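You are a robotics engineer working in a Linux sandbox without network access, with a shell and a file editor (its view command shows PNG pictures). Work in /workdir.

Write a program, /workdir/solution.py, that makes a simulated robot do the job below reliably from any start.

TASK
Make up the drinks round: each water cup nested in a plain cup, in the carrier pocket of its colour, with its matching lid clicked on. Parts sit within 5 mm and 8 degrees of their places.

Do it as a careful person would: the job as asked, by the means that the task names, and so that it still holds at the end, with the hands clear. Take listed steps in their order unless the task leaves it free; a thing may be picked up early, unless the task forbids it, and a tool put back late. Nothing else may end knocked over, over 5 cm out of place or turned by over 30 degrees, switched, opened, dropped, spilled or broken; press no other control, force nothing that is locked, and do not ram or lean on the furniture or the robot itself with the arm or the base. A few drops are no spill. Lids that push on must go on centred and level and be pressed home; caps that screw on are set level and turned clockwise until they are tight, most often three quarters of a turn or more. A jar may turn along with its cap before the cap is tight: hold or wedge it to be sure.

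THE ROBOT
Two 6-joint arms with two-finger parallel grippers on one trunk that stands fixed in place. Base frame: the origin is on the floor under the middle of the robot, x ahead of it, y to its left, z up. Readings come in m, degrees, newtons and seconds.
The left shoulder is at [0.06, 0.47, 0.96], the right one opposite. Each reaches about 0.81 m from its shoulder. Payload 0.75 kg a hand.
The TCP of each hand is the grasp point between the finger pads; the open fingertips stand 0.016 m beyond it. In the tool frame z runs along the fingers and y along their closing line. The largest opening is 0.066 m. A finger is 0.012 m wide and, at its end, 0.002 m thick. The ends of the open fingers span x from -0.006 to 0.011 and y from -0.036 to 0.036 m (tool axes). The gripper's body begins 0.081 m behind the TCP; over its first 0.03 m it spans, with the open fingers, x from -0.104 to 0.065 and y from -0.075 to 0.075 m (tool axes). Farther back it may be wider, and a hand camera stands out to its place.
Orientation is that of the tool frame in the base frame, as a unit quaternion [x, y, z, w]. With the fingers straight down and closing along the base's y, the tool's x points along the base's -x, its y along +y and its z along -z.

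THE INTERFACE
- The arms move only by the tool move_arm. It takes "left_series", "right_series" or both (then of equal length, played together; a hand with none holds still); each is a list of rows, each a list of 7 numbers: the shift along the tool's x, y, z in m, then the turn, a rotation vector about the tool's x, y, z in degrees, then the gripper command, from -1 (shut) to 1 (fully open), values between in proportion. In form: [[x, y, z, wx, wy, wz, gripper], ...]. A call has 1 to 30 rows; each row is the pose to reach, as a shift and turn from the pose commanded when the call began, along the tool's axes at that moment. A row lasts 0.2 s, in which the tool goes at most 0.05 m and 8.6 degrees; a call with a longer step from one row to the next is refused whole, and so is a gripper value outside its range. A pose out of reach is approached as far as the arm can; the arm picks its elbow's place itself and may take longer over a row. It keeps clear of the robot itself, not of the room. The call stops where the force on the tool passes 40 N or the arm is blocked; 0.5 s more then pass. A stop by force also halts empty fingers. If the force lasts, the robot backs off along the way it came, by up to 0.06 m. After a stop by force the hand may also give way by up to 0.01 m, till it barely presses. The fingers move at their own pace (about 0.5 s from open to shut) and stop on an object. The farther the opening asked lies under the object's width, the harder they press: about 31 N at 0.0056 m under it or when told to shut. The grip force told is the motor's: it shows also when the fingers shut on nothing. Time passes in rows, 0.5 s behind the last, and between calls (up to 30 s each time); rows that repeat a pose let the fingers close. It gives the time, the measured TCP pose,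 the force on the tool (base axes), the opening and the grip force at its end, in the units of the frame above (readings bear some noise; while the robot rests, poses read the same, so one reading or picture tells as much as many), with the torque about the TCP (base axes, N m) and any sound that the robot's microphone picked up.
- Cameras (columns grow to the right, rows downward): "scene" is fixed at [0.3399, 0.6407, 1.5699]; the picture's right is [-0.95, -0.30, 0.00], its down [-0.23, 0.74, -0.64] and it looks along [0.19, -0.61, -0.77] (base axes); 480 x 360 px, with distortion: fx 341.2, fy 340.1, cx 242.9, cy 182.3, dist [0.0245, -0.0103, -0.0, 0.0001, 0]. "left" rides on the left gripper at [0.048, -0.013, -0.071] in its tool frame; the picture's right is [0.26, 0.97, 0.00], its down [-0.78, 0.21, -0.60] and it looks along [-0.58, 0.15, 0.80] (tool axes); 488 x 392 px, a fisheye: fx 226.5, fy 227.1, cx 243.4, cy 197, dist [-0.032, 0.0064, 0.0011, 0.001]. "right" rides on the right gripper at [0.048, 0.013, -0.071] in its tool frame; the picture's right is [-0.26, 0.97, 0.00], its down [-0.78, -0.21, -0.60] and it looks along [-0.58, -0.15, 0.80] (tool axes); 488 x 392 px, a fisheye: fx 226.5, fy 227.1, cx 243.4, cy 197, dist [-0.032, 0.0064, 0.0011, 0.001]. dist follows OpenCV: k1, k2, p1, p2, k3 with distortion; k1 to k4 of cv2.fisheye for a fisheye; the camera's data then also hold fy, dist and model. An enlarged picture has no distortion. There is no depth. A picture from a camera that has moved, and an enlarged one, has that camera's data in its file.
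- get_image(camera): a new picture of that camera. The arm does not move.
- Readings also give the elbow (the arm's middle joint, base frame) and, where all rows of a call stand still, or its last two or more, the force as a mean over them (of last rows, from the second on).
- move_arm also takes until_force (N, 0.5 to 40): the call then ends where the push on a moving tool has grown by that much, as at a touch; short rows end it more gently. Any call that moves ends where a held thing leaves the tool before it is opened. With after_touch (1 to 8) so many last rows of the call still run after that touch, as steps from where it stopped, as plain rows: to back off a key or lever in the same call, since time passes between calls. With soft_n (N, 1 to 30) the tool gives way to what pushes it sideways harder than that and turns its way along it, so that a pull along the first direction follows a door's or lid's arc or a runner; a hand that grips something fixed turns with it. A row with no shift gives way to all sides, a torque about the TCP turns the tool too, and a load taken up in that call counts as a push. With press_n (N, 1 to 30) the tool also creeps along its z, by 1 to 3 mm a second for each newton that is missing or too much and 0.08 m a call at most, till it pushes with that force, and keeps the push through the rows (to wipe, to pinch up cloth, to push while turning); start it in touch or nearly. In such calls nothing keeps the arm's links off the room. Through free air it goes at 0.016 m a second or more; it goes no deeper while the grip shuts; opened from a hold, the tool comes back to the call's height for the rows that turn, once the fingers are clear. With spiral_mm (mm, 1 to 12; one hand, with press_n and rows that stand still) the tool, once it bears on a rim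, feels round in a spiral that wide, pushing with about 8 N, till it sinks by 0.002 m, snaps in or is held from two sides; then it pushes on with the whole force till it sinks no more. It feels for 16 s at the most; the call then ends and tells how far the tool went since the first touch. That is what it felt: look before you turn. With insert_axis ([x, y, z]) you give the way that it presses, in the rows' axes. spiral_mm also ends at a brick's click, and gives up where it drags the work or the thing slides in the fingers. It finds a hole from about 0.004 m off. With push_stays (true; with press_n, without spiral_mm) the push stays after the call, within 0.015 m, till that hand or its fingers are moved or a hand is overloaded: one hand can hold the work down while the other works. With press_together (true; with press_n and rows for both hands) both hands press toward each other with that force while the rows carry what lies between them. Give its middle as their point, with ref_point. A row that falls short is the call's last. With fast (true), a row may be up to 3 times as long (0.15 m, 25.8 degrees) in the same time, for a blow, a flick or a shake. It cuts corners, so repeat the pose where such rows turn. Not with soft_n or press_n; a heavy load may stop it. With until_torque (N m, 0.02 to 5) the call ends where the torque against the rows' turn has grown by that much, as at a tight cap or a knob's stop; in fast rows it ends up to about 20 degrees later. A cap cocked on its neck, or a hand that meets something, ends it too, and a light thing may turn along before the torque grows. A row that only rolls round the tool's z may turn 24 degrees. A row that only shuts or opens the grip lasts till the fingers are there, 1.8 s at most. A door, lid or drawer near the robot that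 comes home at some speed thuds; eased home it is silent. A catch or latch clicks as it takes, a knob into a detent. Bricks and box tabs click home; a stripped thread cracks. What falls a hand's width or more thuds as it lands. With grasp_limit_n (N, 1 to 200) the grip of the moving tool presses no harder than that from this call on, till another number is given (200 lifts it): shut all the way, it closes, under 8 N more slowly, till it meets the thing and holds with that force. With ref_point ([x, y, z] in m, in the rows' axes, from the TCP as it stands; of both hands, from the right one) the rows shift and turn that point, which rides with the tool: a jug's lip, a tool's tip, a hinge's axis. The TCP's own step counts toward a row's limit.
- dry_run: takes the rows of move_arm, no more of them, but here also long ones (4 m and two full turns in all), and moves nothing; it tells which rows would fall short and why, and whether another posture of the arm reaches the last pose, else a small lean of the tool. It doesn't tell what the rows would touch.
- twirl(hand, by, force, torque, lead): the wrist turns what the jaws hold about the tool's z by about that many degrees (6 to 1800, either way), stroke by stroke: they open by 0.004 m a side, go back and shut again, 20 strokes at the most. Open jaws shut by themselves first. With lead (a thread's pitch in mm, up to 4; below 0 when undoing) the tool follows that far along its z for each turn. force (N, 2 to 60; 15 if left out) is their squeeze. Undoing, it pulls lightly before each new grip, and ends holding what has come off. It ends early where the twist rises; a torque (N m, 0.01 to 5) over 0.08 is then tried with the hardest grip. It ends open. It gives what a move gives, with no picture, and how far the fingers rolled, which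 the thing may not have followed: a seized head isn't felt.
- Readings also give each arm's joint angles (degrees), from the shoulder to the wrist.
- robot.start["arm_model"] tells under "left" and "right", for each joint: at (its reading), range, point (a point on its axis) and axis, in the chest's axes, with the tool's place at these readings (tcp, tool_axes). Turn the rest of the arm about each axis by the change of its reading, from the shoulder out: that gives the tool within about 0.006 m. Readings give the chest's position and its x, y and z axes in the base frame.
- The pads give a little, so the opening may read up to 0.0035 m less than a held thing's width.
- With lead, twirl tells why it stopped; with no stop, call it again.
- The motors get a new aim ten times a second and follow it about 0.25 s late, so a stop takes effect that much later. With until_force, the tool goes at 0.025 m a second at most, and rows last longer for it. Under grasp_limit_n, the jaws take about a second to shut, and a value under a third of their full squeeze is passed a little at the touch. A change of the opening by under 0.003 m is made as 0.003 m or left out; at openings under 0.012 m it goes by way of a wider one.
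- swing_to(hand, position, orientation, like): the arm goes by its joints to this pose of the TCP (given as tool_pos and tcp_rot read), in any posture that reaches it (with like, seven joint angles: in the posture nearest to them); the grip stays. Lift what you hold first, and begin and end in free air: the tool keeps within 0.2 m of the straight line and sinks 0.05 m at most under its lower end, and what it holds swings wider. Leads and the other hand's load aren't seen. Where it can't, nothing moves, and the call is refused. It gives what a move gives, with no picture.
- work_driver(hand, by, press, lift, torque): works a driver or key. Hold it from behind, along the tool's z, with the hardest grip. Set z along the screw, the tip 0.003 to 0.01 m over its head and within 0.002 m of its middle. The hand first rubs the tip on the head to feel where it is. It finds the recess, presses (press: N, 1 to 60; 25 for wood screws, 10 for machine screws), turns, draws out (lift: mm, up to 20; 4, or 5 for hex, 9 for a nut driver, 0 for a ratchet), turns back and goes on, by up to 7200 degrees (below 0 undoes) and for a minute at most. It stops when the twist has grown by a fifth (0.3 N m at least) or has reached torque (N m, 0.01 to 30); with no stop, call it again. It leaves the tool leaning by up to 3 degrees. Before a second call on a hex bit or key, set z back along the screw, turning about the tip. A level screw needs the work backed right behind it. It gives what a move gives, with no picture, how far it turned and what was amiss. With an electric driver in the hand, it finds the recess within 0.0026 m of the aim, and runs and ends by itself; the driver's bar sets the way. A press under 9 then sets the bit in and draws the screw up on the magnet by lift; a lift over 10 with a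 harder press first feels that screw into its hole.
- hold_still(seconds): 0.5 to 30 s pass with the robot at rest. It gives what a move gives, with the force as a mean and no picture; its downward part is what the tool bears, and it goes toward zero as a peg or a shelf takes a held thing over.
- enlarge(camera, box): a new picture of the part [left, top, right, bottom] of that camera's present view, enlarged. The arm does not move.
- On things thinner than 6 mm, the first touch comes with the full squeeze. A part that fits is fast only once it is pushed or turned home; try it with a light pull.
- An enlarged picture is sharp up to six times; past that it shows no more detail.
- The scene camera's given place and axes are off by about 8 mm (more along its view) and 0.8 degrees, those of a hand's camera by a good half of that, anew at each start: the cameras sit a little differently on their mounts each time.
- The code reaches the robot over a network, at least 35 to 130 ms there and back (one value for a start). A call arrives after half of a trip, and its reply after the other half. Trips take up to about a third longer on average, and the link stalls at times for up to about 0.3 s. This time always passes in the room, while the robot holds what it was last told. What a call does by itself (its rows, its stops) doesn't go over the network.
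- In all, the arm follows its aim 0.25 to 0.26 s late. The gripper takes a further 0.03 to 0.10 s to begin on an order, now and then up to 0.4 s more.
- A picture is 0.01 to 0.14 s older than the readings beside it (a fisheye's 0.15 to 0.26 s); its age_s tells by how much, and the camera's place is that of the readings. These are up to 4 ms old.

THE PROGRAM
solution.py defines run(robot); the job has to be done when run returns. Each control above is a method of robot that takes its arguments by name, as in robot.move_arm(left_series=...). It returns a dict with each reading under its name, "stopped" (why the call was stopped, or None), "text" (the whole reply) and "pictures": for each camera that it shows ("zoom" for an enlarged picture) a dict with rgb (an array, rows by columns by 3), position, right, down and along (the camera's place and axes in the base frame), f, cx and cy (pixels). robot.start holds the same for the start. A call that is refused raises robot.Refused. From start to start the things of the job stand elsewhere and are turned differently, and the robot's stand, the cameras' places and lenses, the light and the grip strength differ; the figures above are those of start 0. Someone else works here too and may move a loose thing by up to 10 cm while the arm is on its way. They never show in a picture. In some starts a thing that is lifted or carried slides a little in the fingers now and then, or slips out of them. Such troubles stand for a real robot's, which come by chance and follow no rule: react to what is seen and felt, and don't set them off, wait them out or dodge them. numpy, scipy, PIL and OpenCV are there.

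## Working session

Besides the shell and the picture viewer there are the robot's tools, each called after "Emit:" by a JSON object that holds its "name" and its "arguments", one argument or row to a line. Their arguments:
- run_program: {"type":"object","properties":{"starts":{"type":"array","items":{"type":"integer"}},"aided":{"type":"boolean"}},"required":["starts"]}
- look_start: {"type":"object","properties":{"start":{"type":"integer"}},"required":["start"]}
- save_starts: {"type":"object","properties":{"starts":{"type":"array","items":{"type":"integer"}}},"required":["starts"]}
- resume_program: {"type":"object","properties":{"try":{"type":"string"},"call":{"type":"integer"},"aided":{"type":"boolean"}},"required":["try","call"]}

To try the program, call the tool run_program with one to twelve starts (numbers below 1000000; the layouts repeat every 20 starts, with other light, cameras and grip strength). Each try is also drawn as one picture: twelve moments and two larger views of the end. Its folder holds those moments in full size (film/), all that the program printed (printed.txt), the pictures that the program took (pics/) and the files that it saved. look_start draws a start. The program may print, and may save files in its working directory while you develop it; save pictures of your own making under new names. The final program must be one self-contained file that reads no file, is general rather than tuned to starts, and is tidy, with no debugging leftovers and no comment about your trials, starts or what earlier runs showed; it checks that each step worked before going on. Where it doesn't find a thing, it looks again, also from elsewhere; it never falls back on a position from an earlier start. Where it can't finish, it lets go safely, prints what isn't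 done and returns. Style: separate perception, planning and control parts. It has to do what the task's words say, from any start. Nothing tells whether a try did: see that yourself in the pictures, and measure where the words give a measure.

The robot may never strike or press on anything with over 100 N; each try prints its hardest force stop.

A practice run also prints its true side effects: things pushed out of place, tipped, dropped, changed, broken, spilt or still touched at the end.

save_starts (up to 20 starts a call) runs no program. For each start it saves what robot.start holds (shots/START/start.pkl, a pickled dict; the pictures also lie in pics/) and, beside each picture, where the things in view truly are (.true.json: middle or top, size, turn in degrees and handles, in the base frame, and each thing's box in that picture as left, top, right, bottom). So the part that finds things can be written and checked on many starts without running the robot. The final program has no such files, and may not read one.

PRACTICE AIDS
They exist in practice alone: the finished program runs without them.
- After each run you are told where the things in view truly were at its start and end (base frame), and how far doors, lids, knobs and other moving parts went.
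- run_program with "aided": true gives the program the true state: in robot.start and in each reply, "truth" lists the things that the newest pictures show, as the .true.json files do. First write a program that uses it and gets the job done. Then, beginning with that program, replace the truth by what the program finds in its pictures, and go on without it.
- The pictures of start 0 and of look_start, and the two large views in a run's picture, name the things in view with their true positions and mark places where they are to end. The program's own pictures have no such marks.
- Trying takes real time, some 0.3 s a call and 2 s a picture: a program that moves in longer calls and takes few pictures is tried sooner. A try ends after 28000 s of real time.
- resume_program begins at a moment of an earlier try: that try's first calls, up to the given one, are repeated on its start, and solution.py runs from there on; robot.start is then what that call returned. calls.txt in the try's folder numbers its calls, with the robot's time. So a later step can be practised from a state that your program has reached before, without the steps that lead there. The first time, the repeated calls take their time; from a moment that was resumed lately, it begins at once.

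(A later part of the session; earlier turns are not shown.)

```bash
cd /workdir; cat src/10_perception.py
```

```text
# ======================================================================================
# Perception: pictures, outlines of the parts, fitting, finding, and the map of the scene
# ======================================================================================

CHANNELS = ("white", "light", "dark") + COLOURS
HUES = {"red": 0, "yellow": 44, "green": 135, "blue": 218}
# Shares of an outline's points that lie on edges in the picture.
CERTAIN, CONFIRMED, DOUBTFUL, REFUTED = 0.72, 0.55, 0.4, 0.3


class Picture:
    """One picture of a hand camera, with the camera's pose as it is believed to be."""

    def __init__(self, data):
        self.focal = np.array([data["f"], data["fy"]])
        self.centre = np.array([data["cx"], data["cy"]])
        self.distortion = data["dist"]
        axes = np.array([data["right"], data["down"], data["along"]]).T
        self.pose = Pose(data["position"], Rotation.from_matrix(axes).as_matrix())
        rgb = cv2.GaussianBlur(np.asarray(data["rgb"], np.float32), (0, 0), 0.7)
        self.rgb = rgb * (150 / max(np.percentile(rgb.mean(2), 85), 20)).astype(np.float32)
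        r, g, b = cv2.split(self.rgb)
        # Each channel falls from the inside of its kind of outline to the outside.
        self.channels = [self.rgb.min(2), self.rgb.mean(2), -self.rgb.max(2),
                         r - 1.4 * g, 1.5 * (g - r), b - r, (r + g) / 2 - 1.5 * b]
        rows, columns = np.indices(r.shape)
        self.clear = np.hypot(columns - self.centre[0], rows - self.centre[1]) < 1.03 * data["f"]
        self.clear[:4] = self.clear[-4:] = self.clear[:, :4] = self.clear[:, -4:] = False

    def pixels(self, points):
        local = (points - self.pose.p) @ self.pose.R
        radius = np.hypot(local[..., 0], local[..., 1]) + 1e-12
        angle = np.minimum(np.arctan2(radius, local[..., 2]), 1.6)
        bent = angle * np.polyval([*self.distortion[::-1], 1], angle ** 2)
        return local[..., :2] * (bent / radius)[..., None] * self.focal + self.centre

    def slopes(self, points, normals):
        """How fast the points' pixels move along `normals` as the points move along x, y, z."""
        here = self.pixels(points)
        return np.stack([((self.pixels(points + step) - here) * normals).sum(1)
                         for step in np.eye(3) * 1e-5], 1) / 1e-5

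    @staticmethod
    def sample(image, pixels):
        grid = np.atleast_3d(pixels[None] if pixels.ndim == 2 else pixels).astype(np.float32)
        values = cv2.remap(image, grid, None, cv2.INTER_LINEAR, borderMode=cv2.BORDER_REPLICATE)
        return values[0] if pixels.ndim == 2 else values

    def is_clear(self, pixels):
        index = np.rint(np.clip(pixels, 0, np.array(self.clear.shape[::-1]) - 1)).astype(int)
        return self.clear[index[..., 1], index[..., 0]]

    def mask_fingers(self, tool, opening):
        covered = np.zeros(self.clear.shape, np.uint8)
        blade = np.array([TIP_FRONT, TIP_BACK, FINGER_HEEL, FINGER_KNEE])
        for side in (-1, 1):
            for corners in (blade, np.vstack([blade[2:], FINGER_ROOT])):
                hull = self.pixels(tool @ on_finger(corners, side, opening))
                cv2.fillConvexPoly(covered, cv2.convexHull(np.rint(hull).astype(np.int32)), 1)
        self.clear &= cv2.dilate(covered, np.ones((9, 9), np.uint8)) == 0

    def colour_at(self, points):
        """The colour that shows at most of the points; None if there is no clear answer."""
        labels = colour_labels(self.sample(self.rgb, self.pixels(points))[None])
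        shares = {colour: mask.mean() for colour, mask in labels.items()}
        best = max(COLOURS, key=shares.get)
        if shares[best] > 0.4:
            return best
        return "white" if shares["white"] > 0.85 and shares[best] < 0.05 else None


def colour_labels(rgb):
    """For each colour of the parts, and for the tray, where a float image shows it."""
    hue, saturation, value = cv2.split(cv2.cvtColor(rgb, cv2.COLOR_RGB2HSV))

    def near(middle, spread):
        return (np.abs((hue - middle + 180) % 360 - 180) < spread) & (value > 14)

    return {"red": near(HUES["red"] - 4, 14) & (saturation > 0.5),
            "yellow": near(HUES["yellow"], 14) & (saturation > 0.62),
            "green": near(HUES["green"], 40) & (saturation > 0.3),
            "blue": near(HUES["blue"], 25) & (saturation > 0.42),
            "white": (saturation < 0.33) & (value > 30),
            "tray": near(18, 16) & (saturation > 0.2) & (saturation < 0.62)}


class Outline:
    """Points on visible edges, each with the edge's direction, its outward side and channel."""

    def __init__(self):
        self.rows = np.zeros((0, 13))

    def add(self, points, along, outward, channel, spacing, keep=True, spread=0.0, any_change=0.0):
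        """`spread`: by how many pixels blur pushes this kind of edge outward.  `any_change`: how
        much a change of colour in any sense counts, for edges that depend on light and backdrop."""
        rows = np.empty((len(points), 13))
        rows[:, :3], rows[:, 3:6], rows[:, 6:9] = points, along, outward
        rows[:, 9:] = CHANNELS.index(channel), spacing, spread, any_change
        self.rows = np.vstack([self.rows, rows[np.broadcast_to(keep, len(rows))]])

    def add_disc(self, centre, radius, channel, count, side=1):
        radial = ring(count)
        self.add(centre + radius * radial, np.cross(UP, radial), side * radial, channel,
                 2 * math.pi * radius / count)

    def add_ridge(self, eye, radius, height, below, above, channel, keep=True, any_change=0.0):
        """Where a circle between two faces, with these (outward, upward) normals, is a horizon."""
        radial = ring(56)
        points, along = radius * radial + height * UP, np.cross(UP, radial)
        sight = unit(eye - points)
        first, second = (radial * face[0] + UP * face[1] for face in (below, above))
        outward = np.cross(along, sight)
        outward *= np.sign((outward * (first + second)).sum(1))[:, None]
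        horizon = (first * sight).sum(1) * (second * sight).sum(1) < 0
        keep = keep(points) if callable(keep) else keep
        self.add(points, along, outward, channel, 2 * math.pi * radius / 56, horizon & keep,
                 any_change=any_change)

    def place(self, pose):
        self.rows[:, :9] = (self.rows[:, :9].reshape(-1, 3) @ pose.R.T).reshape(-1, 9)
        self.rows[:, :3] += pose.p
        return self


def behind_cone(points, eye, low, high):
    """Which points an upright cone, from (radius, height) `low` to `high`, hides from `eye`."""
    sight = eye - points
    rise = np.where(np.abs(sight[:, 2]) < 1e-9, 1e-9, sight[:, 2])
    ends = np.sort([(low[1] - points[:, 2]) / rise, (high[1] - points[:, 2]) / rise], axis=0)
    enter, leave = np.maximum(ends[0], 0), np.minimum(ends[1], 1)
    flare = (high[0] - low[0]) / (high[1] - low[1])
    radius, growth = low[0] + flare * (points[:, 2] - low[1]), flare * sight[:, 2]
    a = (sight[:, :2] ** 2).sum(1) - growth ** 2
    b = (points[:, :2] * sight[:, :2]).sum(1) - radius * growth
    c = (points[:, :2] ** 2).sum(1) - radius ** 2
    t = np.array([enter, leave, np.clip(-b / np.maximum(a, 1e-12), enter, leave)])
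    return (enter < leave) & ((a * t * t + 2 * b * t + c).min(0) < 0)


def behind(thing, points, eye):
    """Which points the thing, taken a little larger than it is, hides from `eye`."""
    points, eye = thing.local(points), thing.local(eye)
    if thing.kind == "cup":
        return behind_cone(points, eye, (CUP_FOOT + 0.001, -0.001), (CUP_MOUTH + 0.001, 0.063))
    if thing.kind == "lid":
        return (behind_cone(points, eye, (LID_RADIUS + 0.001, -0.001), (LID_RADIUS, 0.007))
                | behind_cone(points, eye, (BOSS_RADIUS + 0.001, 0), (BOSS_RADIUS + 0.001, 0.018)))
    half = np.array([CARRIER_HALF + 0.002, CARRIER_HALF + 0.002, CARRIER_HEIGHT + 0.001])
    sight = np.where(np.abs(eye - points) < 1e-9, 1e-9, eye - points)
    enter, leave = np.sort([(-half - points) / sight, (half - points) / sight], axis=0)
    return np.maximum(enter.max(1), 0) < np.minimum(leave.min(1), 1)


def cup_outline(colour, eye):
    outline, radial = Outline(), ring(64)
    along, bead = np.cross(UP, radial), RIM_RADIUS * radial + (CUP_HEIGHT - RIM_BEAD) * UP
    outward = unit(np.cross(along, eye - bead))
    outward *= np.sign((outward * radial).sum(1))[:, None]
    outline.add(bead + RIM_BEAD * outward, along, outward, "white", 0.003, spread=0.4,
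                any_change=0.3 if colour else 0.0)
    if colour is None:
        return outline

    def beside_rim(points):
        return ~behind_cone(points, eye, (0.0315, 0.059), (0.0315, CUP_HEIGHT))

    flare, shaded = (CUP_MOUTH - CUP_FOOT) / CUP_HEIGHT, 0.7 if colour == "white" else 0.0
    outline.add_ridge(eye, CUP_FOOT, 0, (0, -1), (1, -flare), colour, beside_rim, shaded)
    cosine = (CUP_FOOT + flare * eye[2]) / max(np.hypot(*eye[:2]), 1e-6)
    if abs(cosine) < 0.95:
        for side in (-1, 1):
            out = turn(UP * (bearing(eye) + side * math.acos(cosine)))[:, 0]
            points = CUP_FOOT * out + np.outer(np.linspace(0.002, 0.058, 17), flare * out + UP)
            outline.add(points, flare * out + UP, out, colour, 0.0035, beside_rim(points),
                        any_change=shaded)
    return outline


def lid_outline(colour, eye):
    def beside_boss(points):
        return ~behind_cone(points, eye, (BOSS_RADIUS + 0.001, 0.007), (BOSS_RADIUS + 0.001, 0.018))

    def beside_flange(points):
        return ~behind_cone(3 * points - 2 * eye, eye, (0.0335, 0), (0.0315, FLANGE_HEIGHT))

    outline, shoulder = Outline(), (0.83, 0.55)
    outline.add_ridge(eye, LID_RADIUS, 0, (0, -1), (1, 0), colour, beside_boss)
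    outline.add_ridge(eye, LID_RADIUS, SKIRT_HEIGHT, (1, 0), shoulder, colour, beside_boss)
    outline.add_ridge(eye, FLANGE_RADIUS, FLANGE_HEIGHT, shoulder, (0, 1), colour, beside_boss)
    outline.add_ridge(eye, BOSS_RADIUS, LID_HEIGHT, (1, 0), (0, 1), colour, beside_flange)
    radial = ring(48)
    points = BOSS_RADIUS * radial + LID_HEIGHT * UP
    facing = (unit(eye - points) * radial).sum(1) > 0.15
    outline.add(points, np.cross(UP, radial), radial, "light", 0.003, facing)
    return outline


def carrier_outline(colours, eye):
    outline, top = Outline(), CARRIER_HEIGHT * UP
    if eye[2] < CARRIER_HEIGHT + 0.02:
        return outline
    for corner, colour, out in zip(CORNERS, colours, ring(4)):
        outline.add_disc(POCKET_OFFSET * corner + top, POCKET_RADIUS, "light", 36, side=-1)
        if colour:
            outline.add_disc(DOT_OFFSET * corner + top, DOT_RADIUS, colour, 18)
        along = np.cross(UP, out)
        points = CARRIER_HALF * (out + np.outer(np.linspace(-0.95, 0.95, 30), along)) + top
        outline.add(points, along, out, "light", 0.006)
    return outline


def finger_outline(opening):
    outline = Outline()
    for side in (-1, 1):
        front, back, heel, knee = on_finger(
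            np.array([TIP_FRONT, TIP_BACK, FINGER_HEEL, FINGER_KNEE]), side, opening)
        slant = on_finger(np.array([0.0103, -0.0006, 0.0155]), side, opening)
        for start, end, inner, shares in ((front, back, heel, np.linspace(0.2, 0.8, 6)),
                                          (back, heel, knee, np.linspace(0.05, 0.95, 24)),
                                          (slant, knee, heel, np.linspace(0.05, 0.9, 18))):
            points = start + np.outer(shares, end - start)
            outline.add(points, unit(end - start), unit(points - inner), "dark", 0.003)
    return outline


def visible_outline(picture, thing, others):
    eye = thing.local(picture.pose.p)
    draw = {"cup": cup_outline, "lid": lid_outline, "carrier": carrier_outline}[thing.kind]
    outline = draw(thing.colour, eye)
    outline.place(Pose(thing.pose.p, thing.pose.R @ thing.shape))
    outline.rows = outline.rows[picture.is_clear(picture.pixels(outline.rows[:, :3]))]
    for other in others:
        if other is not thing and len(outline.rows):
            outline.rows = outline.rows[~behind(other, outline.rows[:, :3], picture.pose.p)]
    return outline


class Edges:
    """For each point of an outline, the best edge in the picture within `reach` pixels."""

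    def __init__(self, picture, outline, reach):
        rows = outline.rows
        self.points = rows[:, :3]
        pixels = picture.pixels(self.points)
        along = (picture.pixels(self.points + 1e-5 * rows[:, 3:6]) - pixels) / 1e-5
        outward = picture.pixels(self.points + 1e-5 * rows[:, 6:9]) - pixels
        normals = unit(along[:, ::-1] * [1, -1])
        normals *= np.sign((normals * outward).sum(1))[:, None]
        steps = np.arange(-reach - 1, reach + 1.1, 0.5)
        lines = pixels[:, None] + normals[:, None] * steps[:, None]
        profiles = np.zeros(lines.shape[:2])
        for channel in np.unique(rows[:, 9]):
            chosen = rows[:, 9] == channel
            profiles[chosen] = picture.sample(picture.channels[int(channel)], lines[chosen])
        fall = (profiles[:, :-4] - profiles[:, 4:]) / 2
        chosen = rows[:, 12] > 0
        if chosen.any():
            colours = picture.sample(picture.rgb, lines[chosen])
            change = np.abs(colours[:, :-4] - colours[:, 4:]).max(2) / 2
            fall[chosen] = np.maximum(fall[chosen], rows[chosen, 12:] * change)
        before, here, after, steps = fall[:, :-2], fall[:, 1:-1], fall[:, 2:], steps[3:-3]
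        peaks = (here >= before) & (here > after) & (here > 2.5)
        merit = peaks * np.sqrt(np.abs(here)) * np.exp(-(steps / reach) ** 2)
        best = np.arange(len(rows)), merit.argmax(1)
        a, b, c = before[best], here[best], after[best]
        self.offsets = steps[best[1]] + 0.25 * (a - c) / np.minimum(a - 2 * b + c, -1e-6)
        self.found = merit[best] > 0
        self.offsets = np.where(self.found, self.offsets - rows[:, 11], 0)
        # Points that crowd together in the picture count for less.
        self.extents = np.minimum(np.linalg.norm(along, axis=1) * rows[:, 10] / 4, 1)
        self.weights = self.found * np.clip(b / 8, 0, 1) * self.extents
        self.slopes = picture.slopes(self.points, normals)

    def jacobian(self, origin):
        """How the points move along their normals under a twist about `origin`."""
        return np.hstack([self.slopes, np.cross(self.points - origin, self.slopes)])

    def match(self, least=12):
        """The share of the outline that lies on edges; None if too little of it is in view."""
        if self.extents.sum() < least:
            return None
        return float(self.extents @ (self.found & (np.abs(self.offsets) < 1.2)) / self.extents.sum())


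def robust_step(jacobian, offsets, weights, prior, so_far, reach):
    """One outlier-tolerant Gauss-Newton step, and the information that the estimate then has."""
    step, scale = np.zeros(len(prior)), max(reach / 4, 0.7)
    for _ in range(5):
        trust = weights / (1 + ((offsets - jacobian @ step) / scale) ** 2) / max(scale, 1) ** 2
        information = prior + jacobian.T @ (jacobian * trust[:, None])
        step = np.linalg.solve(information, jacobian.T @ (trust * offsets) - prior @ so_far)
    return step, information


def fit_thing(picture, thing, spread, others=(), reaches=(8, 8, 5, 5, 3, 3, 3)):
    """Move one thing onto its edges, within the standard deviations `spread` of its twist.
    For a pinched thing, the squeeze is fitted too."""
    prior, so_far = np.diag(np.r_[spread, 0.02] ** -2.0), np.zeros(7)
    for reach in reaches:
        edges = Edges(picture, visible_outline(picture, thing, others), reach)
        line = thing.pose.R @ thing.pinch
        by_squeeze = (edges.slopes @ line) * ((thing.pose.p - edges.points) @ line)
        step, _ = robust_step(np.c_[edges.jacobian(thing.pose.p), by_squeeze], edges.offsets,
                              edges.weights, prior, so_far, reach)
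        thing.pose, thing.squeeze = thing.pose.moved(step[:6]), thing.squeeze + step[6]
        so_far += step
    thing.match = Edges(picture, visible_outline(picture, thing, others), 3).match()
    return thing.match or 0.0


def fit_mount(picture, mount, opening):
    """The camera's true pose in the tool frame, from the fingers' edges, and how well they fit."""
    prior, so_far = np.diag(np.r_[[0.004] * 3, [0.2 * DEG] * 3] ** -2.0), np.zeros(6)
    picture.pose, outline = mount, finger_outline(opening)
    for reach in (30, 30, 20, 20, 12, 12, 8, 5, 3, 3, 3):
        edges = Edges(picture, outline, reach)
        step, _ = robust_step(-edges.jacobian(picture.pose.p), edges.offsets, edges.weights,
                              prior, so_far, reach)
        picture.pose, so_far = picture.pose.moved(step), so_far + step
    return picture.pose, Edges(picture, outline, 3).match()


def seek_thing(picture, thing, spread, others, starts=((0, 0, 0),)):
    """Fit a thing that may have shifted, from each of the `starts`, and keep the best fit."""
    believed, fits = (thing.pose, thing.squeeze), []
    for start in starts:
        for reaches in ((8, 8, 5, 5, 3, 3, 3), (24, 24, 16, 16, 10, 8, 5, 3, 3)):
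            thing.pose, thing.squeeze = believed[0].shifted(start), believed[1]
            match = fit_thing(picture, thing, spread, others, reaches)
            if match > CERTAIN:
                return True
            fits.append((match, (thing.pose, thing.squeeze)))
    thing.match, best = max(fits, key=lambda fit: fit[0])
    thing.pose, thing.squeeze = best if thing.match >= CONFIRMED else believed
    return thing.match >= CONFIRMED


def in_sight(picture, points, others):
    seen = picture.is_clear(picture.pixels(points))
    for other in others:
        seen &= ~behind(other, points, picture.pose.p)
    return seen


def read_colour(picture, thing, others):
    """Fill in the colour of a cup's wall, or of the carrier's dots, where the picture shows it."""
    others = [other for other in others if other is not thing]
    if thing.kind == "carrier":
        for i, corner in enumerate(CORNERS):
            points = thing.pose @ (DOT_OFFSET * corner + CARRIER_HEIGHT * UP + 0.004 * ring(8))
            if thing.colour[i] is None and in_sight(picture, points, others).all():
                colour = picture.colour_at(points)
                thing.colour[i] = colour if colour in COLOURS else None
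    elif thing.colour is None:
        eye, radial = thing.pose.inverse() @ picture.pose.p, np.tile(ring(36), (6, 1))
        share = np.repeat(np.linspace(0.12, 0.85, 6), 36)[:, None]
        points = (CUP_FOOT + share * (CUP_MOUTH - CUP_FOOT)) * radial + share * CUP_HEIGHT * UP
        facing = (unit(eye - points) * (radial - 0.125 * UP)).sum(1) > 0.17
        points = thing.pose @ points[facing]
        points = points[in_sight(picture, points, others)]
        if len(points) >= 20:
            thing.colour = picture.colour_at(points)


def read_sip_hole(picture, lid, others):
    """Turn the lid's frame so that its x axis points at the sip hole, if that shows."""
    radial = ring(120)
    rings = [lid.pose @ ((SIP_RADIUS + d) * radial + LID_HEIGHT * UP) for d in (-0.001, 0, 0.001)]
    seen = in_sight(picture, rings[1], [other for other in others if other is not lid])
    sight = (picture.pose.p - lid.top) @ lid.pose.R
    if seen.mean() < 0.5 or sight[2] < 0.2 * np.linalg.norm(sight):
        return
    paint = np.mean([picture.sample(picture.channels[CHANNELS.index(lid.colour)],
                                    picture.pixels(points)) for points in rings], axis=0)
    bare = seen * (1 - paint / max(np.median(paint[seen]), 1))
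    around = radial @ radial[bare.argmax()] > math.cos(24 * DEG)
    if bare.max() > 0.55 and seen[around].all():
        direction = np.maximum(bare - 0.3, 0)[around] @ radial[around]
        lid.pose = lid.pose.spun(bearing(direction))


class TopView:
    """The picture redrawn as seen from above on a level plane, for finding parts by template."""

    CELL, MARGIN = 0.0015, 90

    def __init__(self, picture, height, others):
        eye = picture.pose.p
        axis = np.arange(-0.36, 0.36, self.CELL)
        self.points = np.stack(np.broadcast_arrays(eye[0] + axis[:, None], eye[1] + axis, height), 2)
        self.picture, self.pixels = picture, picture.pixels(self.points)
        distance = np.hypot(axis[:, None], axis)
        self.seen = picture.is_clear(self.pixels) & (distance < 2.2 * (eye[2] - height))
        for other in others:
            self.seen[self.seen] = ~behind(other, self.points[self.seen], eye)

    def layer(self, image):
        """The image on the plane, with a border, and NaN where the plane is not in view."""
        values = np.where(self.seen, self.picture.sample(np.float32(image), self.pixels), np.nan)
        return self.bordered(values)

    def bordered(self, values):
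        return np.pad(np.float32(values), self.MARGIN, constant_values=np.nan)

    def at(self, layer, offset):
        i, j = np.rint(offset[:2] / self.CELL).astype(int) + self.MARGIN
        return layer[i:i + len(self.seen), j:j + len(self.seen)]

    @staticmethod
    def average(terms, least=0.55):
        """The mean of the terms that are in view, or NaN where too few of them are."""
        total, count, number = 0, 0, 0
        for term in terms:
            total, count, number = total + np.nan_to_num(term), count + ~np.isnan(term), number + 1
        return np.where(count >= least * number, total / np.maximum(count, 1), np.nan)

    def peaks(self, score, least, most):
        score = np.nan_to_num(score)
        for _ in range(most):
            index = np.unravel_index(score.argmax(), score.shape)
            if score[index] < least:
                return
            yield index
            score[np.linalg.norm(self.points - self.points[index], axis=2) < 0.03] = 0


def cup_candidates(picture, others):
    view = TopView(picture, TRAY_Z + CUP_HEIGHT - RIM_BEAD, others)
    white = view.layer(picture.channels[0])
    bead = view.layer(cv2.dilate(picture.channels[0], np.ones((2, 2), np.uint8)))
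    score = view.average(
        np.clip(view.at(bead, RIM_RADIUS * out) - np.maximum(
            view.at(white, 0.0345 * out), view.at(white, 0.0245 * out) - 8), 0, 25) / 25
        for out in ring(28))
    for index in view.peaks(score, 0.5, 10):
        yield Thing("cup", None, standing(view.points[index]))


def lid_candidates(picture, others, colours):
    view, labels = TopView(picture, TRAY_Z + 0.009, others), colour_labels(picture.rgb)
    tray = view.layer(labels["tray"])
    on_tray = view.average((view.at(tray, 0.048 * out) for out in ring(16)), 0.25) > 0.3
    for colour in colours:
        paint = view.layer(labels[colour])
        inside = view.average(view.at(paint, r * out) for r in (0.012, 0.027) for out in ring(12))
        outside = view.average((view.at(paint, 0.038 * out) for out in ring(16)), 0.4)
        for index in view.peaks(cv2.blur(np.nan_to_num((inside - outside) * on_tray), (3, 3)), 0.6, 2):
            yield Thing("lid", colour, standing(view.points[index]))


def carrier_candidates(picture, others):
    view, labels = TopView(picture, TRAY_Z + CARRIER_HEIGHT, others), colour_labels(picture.rgb)
    light = view.layer(picture.channels[1])
    paint = view.layer(np.any([labels[colour] for colour in COLOURS], axis=0))

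    def step(inside, outside):
        return np.clip(view.at(light, inside) - view.at(light, outside), 0, 15) / 15

    dot = view.average(np.maximum(view.at(paint, 0.004 * out) - view.at(paint, 0.014 * out), 0)
                       for out in ring(8))
    dot = view.bordered(cv2.dilate(np.float32(np.nan_to_num(dot)), np.ones((5, 5), np.uint8)))
    pocket = view.average(step(0.033 * out, 0.025 * out) for out in ring(16))
    pocket = view.bordered(np.nan_to_num(pocket))
    yaws, scores = np.arange(0, 90, 3) * DEG, []
    for yaw in yaws:
        corners, sides = CORNERS @ turn(UP * yaw).T, ring(4) @ turn(UP * yaw).T
        score = sum(view.at(dot, DOT_OFFSET * c) + view.at(pocket, POCKET_OFFSET * c) for c in corners)
        border = view.average((step(0.089 * out + d * np.cross(UP, out), 0.099 * out + d * np.cross(UP, out))
                               for out in sides for d in (-0.06, 0, 0.06)), 0.3)
        scores.append(score + 2 * border)
    scores = np.nan_to_num(scores)
    for index in view.peaks(scores.max(0), 3.0, 3):
        yaw = yaws[scores[:, index[0], index[1]].argmax()]
        yield Thing("carrier", [None] * 4, standing(view.points[index], yaw))


def find_carrier(picture, others):
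    """The carrier where it shows in the picture, or None."""
    spread = np.r_[[0.01] * 3, 3 * DEG, 3 * DEG, 5 * DEG]
    for carrier in carrier_candidates(picture, others):
        match = fit_thing(picture, carrier, spread, others, (9, 9, 9, 7, 5, 5, 3, 3))
        read_colour(picture, carrier, others)
        if match > CONFIRMED and sum(colour is not None for colour in carrier.colour) >= 2:
            return carrier
    return None
```

```bash
cd /workdir; cat src/20_scene.py
```

```text
class Sighting(Edges):
    """The pixels at which some points of a thing were found, as a measurement."""

    def __init__(self, picture, points, pixels):
        self.points = np.repeat(points, 2, axis=0)
        self.offsets = (pixels - picture.pixels(points)).ravel()
        self.weights = np.full(len(self.points), 30.0)
        self.slopes = picture.slopes(self.points, np.tile(np.eye(2), (len(points), 1)))


class Body:
    """Where one hand and its camera truly are, given the joint readings and their learnt errors."""

    # Standard deviations: joint offsets, shoulder place, tool offset, and play that comes and goes.
    PLAY = np.r_[[0.001] * 3, [0.2 * DEG] * 3]
    SPREAD = np.r_[np.array([0.7, 0.7, 0.7, 2.0, 1.5, 3.0]) * DEG, [0.002] * 3,
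                   [0.0015] * 3, [0.3 * DEG] * 3, PLAY]

    def __init__(self, chain, slot):
        self.chain, self.slot = chain, slot
        self.errors = np.zeros(len(self.SPREAD))
        self.mount = None  # the camera in the tool frame
        self.aligned = False  # whether its camera has been lined up with the carrier
        self.last_view = None

    def tool(self, q):
        """The true pose of the tool, and how it depends on the errors."""
        pose, jacobian, _ = self.chain.forward(q + self.errors[:6])
        by_errors = np.hstack([jacobian, np.eye(6)[:, :3], np.kron(np.eye(2), pose.R), np.eye(6)])
        return pose.moved(by_errors[:, 6:] @ self.errors[6:]), by_errors


@dataclass
class View:
    """A picture with the state of the hand that took it."""

    picture: Picture
    body: Body
    q: np.ndarray
    held: list

    @property
    def tool(self):
        return self.body.tool(self.q)[0]

    def aim(self):
        """Put the camera, and what the hand holds, where the hand is now believed to be."""
        camera = self.tool @ self.body.mount
        for thing in self.held:
            thing.pose = camera @ self.picture.pose.inverse() @ thing.pose
        self.picture.pose = camera

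    def sees_well(self, thing):
        """Whether the thing is near enough, and seen steeply enough, to be judged."""
        sight = self.picture.pose.p - thing.top
        distance = np.linalg.norm(sight)
        return distance < 0.15 or (distance < 0.41 and sight[2] > 0.5 * distance)


class Scene:
    """The map: the things' poses and both arms' errors, kept by one Kalman filter."""

    RANGE = 0.42  # farther things are too small in a picture to be trusted
    ON_TRAY = np.r_[0.01, 0.01, 0.0002, 0.1 * DEG, 0.1 * DEG, 4 * DEG]
    SOUGHT = ON_TRAY * [1, 1, 5, 5, 5, 1]
    IN_CARRIER = np.r_[0.002, 0.002, 0.003, 2 * DEG, 2 * DEG, 2 * DEG]
    WANDER = np.r_[0.0002, 0.0002, 0.00005, 0.03 * DEG, 0.03 * DEG, 0.1 * DEG]

    def __init__(self, chains):
        size = len(Body.SPREAD)
        self.bodies = {hand: Body(chains[hand], slice(i * size, (i + 1) * size))
                       for i, hand in enumerate(HANDS)}
        self.covariance = np.diag(np.tile(Body.SPREAD, 2) ** 2)
        self.things = []
        self.carrier = None
        self.carrier_lost = False
        self.stacks = [[] for _ in CORNERS]  # what sits in each pocket, from the bottom up
        self.footing = []  # places where things have stood, which are therefore on the tray
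        self.vacated = []  # places from which things have gone unexpectedly

    # ---- book-keeping

    @property
    def stacked(self):
        return [thing for stack in self.stacks for thing in stack]

    @property
    def loose(self):
        return [t for t in self.things if t is not self.carrier and t not in self.stacked]

    @property
    def located(self):
        return self.loose if self.carrier_lost else self.things

    def missing(self, held=()):
        """The names of the parts whose place is not known."""
        wanted = [str(part_of_stack(colour, layer)) for colour in COLOURS for layer in LAYERS]
        for name in map(str, [*self.things, *held]):
            if name in wanted:
                wanted.remove(name)
        if not self.carrier or self.carrier_lost or set(self.carrier.colour) != set(COLOURS):
            wanted.append("carrier")
        return wanted

    def add(self, thing, spread):
        size = len(self.covariance)
        self.covariance = np.pad(self.covariance, (0, 6))
        thing.slot = slice(size, size + 6)
        self.things.append(thing)
        self.loosen(thing, spread)

    def remove(self, thing):
        keep = np.delete(np.arange(len(self.covariance)), thing.slot)
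        self.covariance = self.covariance[np.ix_(keep, keep)]
        for later in self.things[self.things.index(thing) + 1:]:
            later.slot = slice(later.slot.start - 6, later.slot.stop - 6)
        self.things.remove(thing)
        for stack in self.stacks:
            if thing in stack:
                stack.remove(thing)

    def loosen(self, thing, spread):
        self.covariance[thing.slot, thing.slot] += np.diag(np.asarray(spread) ** 2)

    def group(self, thing):
        """The thing, and all that slides along with it."""
        return [thing] if thing in self.loose else [self.carrier] + self.stacked

    def allow_slide(self, thing, shift):
        """Allow for the thing having slid over the tray by about `shift`."""
        motions, group = np.zeros((len(self.covariance), 3)), self.group(thing)
        for member in group:
            motions[member.slot, :2] = np.eye(6)[:, :2] * shift
            swing = np.r_[np.cross(UP, member.pose.p - group[0].pose.p), UP]
            motions[member.slot, 2] = swing * shift / 0.1
        self.covariance += motions @ motions.T

    def slide(self, thing, pose):
        """Carry the thing's group over to where the thing has been seen."""
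        change = standing(pose.p, pose.yaw) @ standing(thing.pose.p, thing.pose.yaw).inverse()
        for member in self.group(thing):
            member.pose = change @ member.pose
        self.allow_slide(thing, 0.005)

    def seat(self, pocket, layer):
        """The pose in which that layer of a pocket's stack belongs."""
        if layer == 0:
            return self.carrier.pose @ Pose(POCKET_OFFSET * CORNERS[pocket] + SEAT_HEIGHTS[0] * UP)
        # The leaflet shows the sip holes toward the green and yellow side.
        front = sum(CORNERS[self.carrier.colour.index(colour)] for colour in ("green", "yellow"))
        seat = self.stacks[pocket][layer - 1].pose @ Pose(SEAT_HEIGHTS[layer] * UP)
        return seat.spun(bearing(self.carrier.pose.R @ front @ seat.R))

    def next_part(self, pocket):
        """The part that a pocket needs next, as it would sit there."""
        layer = len(self.stacks[pocket])
        return part_of_stack(self.carrier.colour[pocket], layer, self.seat(pocket, layer))

    def sits_in(self, thing, pocket, layer):
        """Whether the thing is down in that layer of the pocket, and upright."""
        x, y, z = (self.seat(pocket, 0).inverse() @ thing.pose.p)
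        return (math.hypot(x, y) < 0.007 and abs(z - sum(SEAT_HEIGHTS[1:layer + 1])) < 0.005
                and thing.pose.lean < 8 * DEG)

    # ---- the filter

    def begin(self, view):
        """Let the map and the hand's play loosen for what has passed since the last picture."""
        body, place = view.body, view.tool.p
        kept = 0.0
        if body.last_view is not None:
            kept = 0.9 * math.exp(-np.linalg.norm(place - body.last_view) / 0.15)
        play, body.last_view = slice(body.slot.stop - 6, body.slot.stop), place
        body.errors[-6:] *= kept
        self.covariance[play] *= kept
        self.covariance[:, play] *= kept
        self.covariance[play, play] += np.diag((1 - kept ** 2) * Body.PLAY ** 2)
        for thing in self.things:
            self.loosen(thing, self.WANDER)

    def _apply(self, view, step):
        for body in self.bodies.values():
            body.errors = body.errors + step[body.slot]
        for thing in self.things:
            thing.pose = thing.pose.moved(step[thing.slot])
        view.aim()

    def _update(self, view, measure, reaches):
        """Fit everything at once to what `measure(reach)` finds for each thing in the picture."""
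        prior, so_far = np.linalg.inv(self.covariance), np.zeros(len(self.covariance))
        for reach in reaches:
            tool, by_errors = view.body.tool(view.q)
            blocks, offsets, weights = [np.zeros((0, len(prior)))], [[]], [[]]
            for thing, edges in measure(reach):
                block = np.zeros((len(edges.points), len(prior)))
                block[:, thing.slot] = edges.jacobian(thing.pose.p)
                block[:, view.body.slot] = -edges.jacobian(tool.p) @ by_errors
                blocks.append(block)
                offsets.append(edges.offsets)
                weights.append(edges.weights)
            step, information = robust_step(np.vstack(blocks), np.concatenate(offsets),
                                            np.concatenate(weights), prior, so_far, reach)
            self._apply(view, step)
            so_far += step
        return so_far, information

    def align(self, view):
        """Line a hand's camera up for the first time, by the carrier."""
        seen = find_carrier(view.picture, [])
        if seen is None:
            return
        if self.carrier is None:
            self.carrier = Thing("carrier", seen.colour, standing(seen.pose.p, seen.pose.yaw))
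            self.add(self.carrier, self.ON_TRAY * [3, 3, 1, 1, 1, 2])
        corners = CARRIER_HALF * CORNERS + CARRIER_HEIGHT * UP
        pixels = view.picture.pixels(self._carrier_pose(seen) @ corners)
        self._update(view, lambda _: [
            (self.carrier, Sighting(view.picture, self.carrier.pose @ corners, pixels))], (60, 20, 4))
        view.body.aligned = True

    def _carrier_pose(self, seen):
        """The pose of a sighting of the carrier, turned so that its colours agree with the map."""
        def agreement(quarters):
            colours = seen.colour[quarters:] + seen.colour[:quarters]
            same = sum(1 if a == b else -1 for a, b in zip(colours, self.carrier.colour) if a and b)
            return same + math.cos(seen.pose.yaw + quarters * math.pi / 2 - self.carrier.pose.yaw) / 4

        return seen.pose.spun(max(range(4), key=agreement) * math.pi / 2)

    def track(self, view):
        """Refine the map by the picture.  Returns the things that it does not bear out."""
        picture, doubted = view.picture, []
        near = [t for t in self.located if np.linalg.norm(t.top - picture.pose.p) < self.RANGE]

        def measure(reach):
            for thing in near:
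                outline = visible_outline(picture, thing, self.located + view.held)
                if thing not in doubted and len(outline.rows):
                    yield thing, Edges(picture, outline, reach)

        for thing in self.things:
            thing.match = None
        while True:
            so_far, information = self._update(view, measure, (9, 7, 5, 4, 3, 3))
            failed = []
            for thing, edges in list(measure(3)):
                thing.match = edges.match(20)
                if edges.match(5) is not None and edges.match(5) < DOUBTFUL:
                    failed.append(thing)
            if not failed:
                self.covariance = np.linalg.inv(information)
                return doubted
            self._apply(view, -so_far)
            doubted += failed

    def follow_up(self, view, doubted):
        """Look near its old place for each thing in doubt, and give up those that have gone."""
        shifted = False
        covered = [thing for stack in self.stacks for thing in stack[:-1]]
        for thing in sorted(doubted, key=lambda thing: thing is not self.carrier):
            stacked = thing in self.stacked
            if (thing in covered or thing.match is None or not view.sees_well(thing)
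                    or (stacked and self.carrier in doubted)):
                continue
            before, gone = thing.pose, thing.match < REFUTED
            others = [t for t in self.located if stacked or t not in self.group(thing)] + view.held
            found = seek_thing(view.picture, thing, 2 * self.IN_CARRIER if stacked else self.SOUGHT,
                               others)
            shifted |= found
            if found and stacked:
                self.loosen(thing, self.IN_CARRIER)
            elif found:
                seen, thing.pose = thing.pose, before
                self.slide(thing, seen)
            elif gone and not thing.clicked:
                self.forget(thing)
        return shifted

    def forget(self, thing):
        """Note that the thing is no longer where the map has it."""
        self.vacated.append(thing.pose.p)
        if thing is self.carrier:
            self.carrier_lost = True
        elif thing in self.things:
            self.remove(thing)

    def discover(self, view):
        """Search the picture for parts that the map lacks.  Returns whether it found any."""
        picture, missing, count = view.picture, self.missing(view.held), len(self.located)
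        if self.carrier_lost:
            seen = find_carrier(picture, self.located + view.held)
            if seen is None:
                return False
            self.slide(self.carrier, self._carrier_pose(seen))
            self.carrier_lost = False
        candidates = []
        if any(name.endswith("cup") for name in missing):
            candidates += cup_candidates(picture, self.things + view.held)
        if any(name.endswith("lid") for name in missing):
            colours = [colour for colour in COLOURS if f"{colour} lid" in missing]
            candidates += lid_candidates(picture, self.things + view.held, colours)
        for thing in candidates:
            if (view.sees_well(thing) and self._is_free(thing)
                    and fit_thing(picture, thing, self.SOUGHT, self.things + view.held) > CERTAIN):
                thing.pose = standing(thing.pose.p)
                self.add(thing, self.ON_TRAY)
                self.footing.append(thing.pose.p[:2])
        if "carrier" not in missing:
            self._search_pockets(view)
        return len(self.located) > count

    def _search_pockets(self, view):
        """A part that is missing may have come to rest in or on its own pocket."""
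        for pocket, stack in enumerate(self.stacks):
            if len(stack) == len(LAYERS):
                continue
            thing = self.next_part(pocket)
            seat = thing.pose.p
            if (str(thing) in self.missing(view.held) and view.sees_well(thing)
                    and seek_thing(view.picture, thing, 2 * self.IN_CARRIER, self.things + view.held)
                    and thing.match > CERTAIN and thing.pose.p[2] > seat[2] - 0.004):
                self.add(thing, self.IN_CARRIER)
                if thing.kind == "cup":
                    stack.append(thing)

    def _is_free(self, thing):
        """Whether the map has room for a new thing of this kind at this place."""
        if np.abs(self.carrier.pose.inverse() @ thing.pose.p)[:2].max() < CARRIER_HALF + 0.015:
            return False
        return not any(np.linalg.norm((thing.pose.p - other.pose.p)[:2]) < 0.05
                       or (thing.kind == "lid" and str(other) == str(thing)) for other in self.loose)

    def observe(self, view):
        """Bring the map up to date with one picture."""
        if not view.body.aligned:
            self.align(view)
        if not view.body.aligned:
            return
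        shifted = self.follow_up(view, self.track(view))
        if (self.missing(view.held) and self.discover(view)) or shifted:
            self.track(view)
        for thing in self.located:
            if thing.match is not None and thing.match > CONFIRMED:
                read = read_sip_hole if thing.kind == "lid" else read_colour
                read(view.picture, thing, self.located + view.held)
        for pocket, stack in enumerate(self.stacks):
            if stack and not (stack[-1].clicked or self.sits_in(stack[-1], pocket, len(stack) - 1)):
                stack.pop()
```

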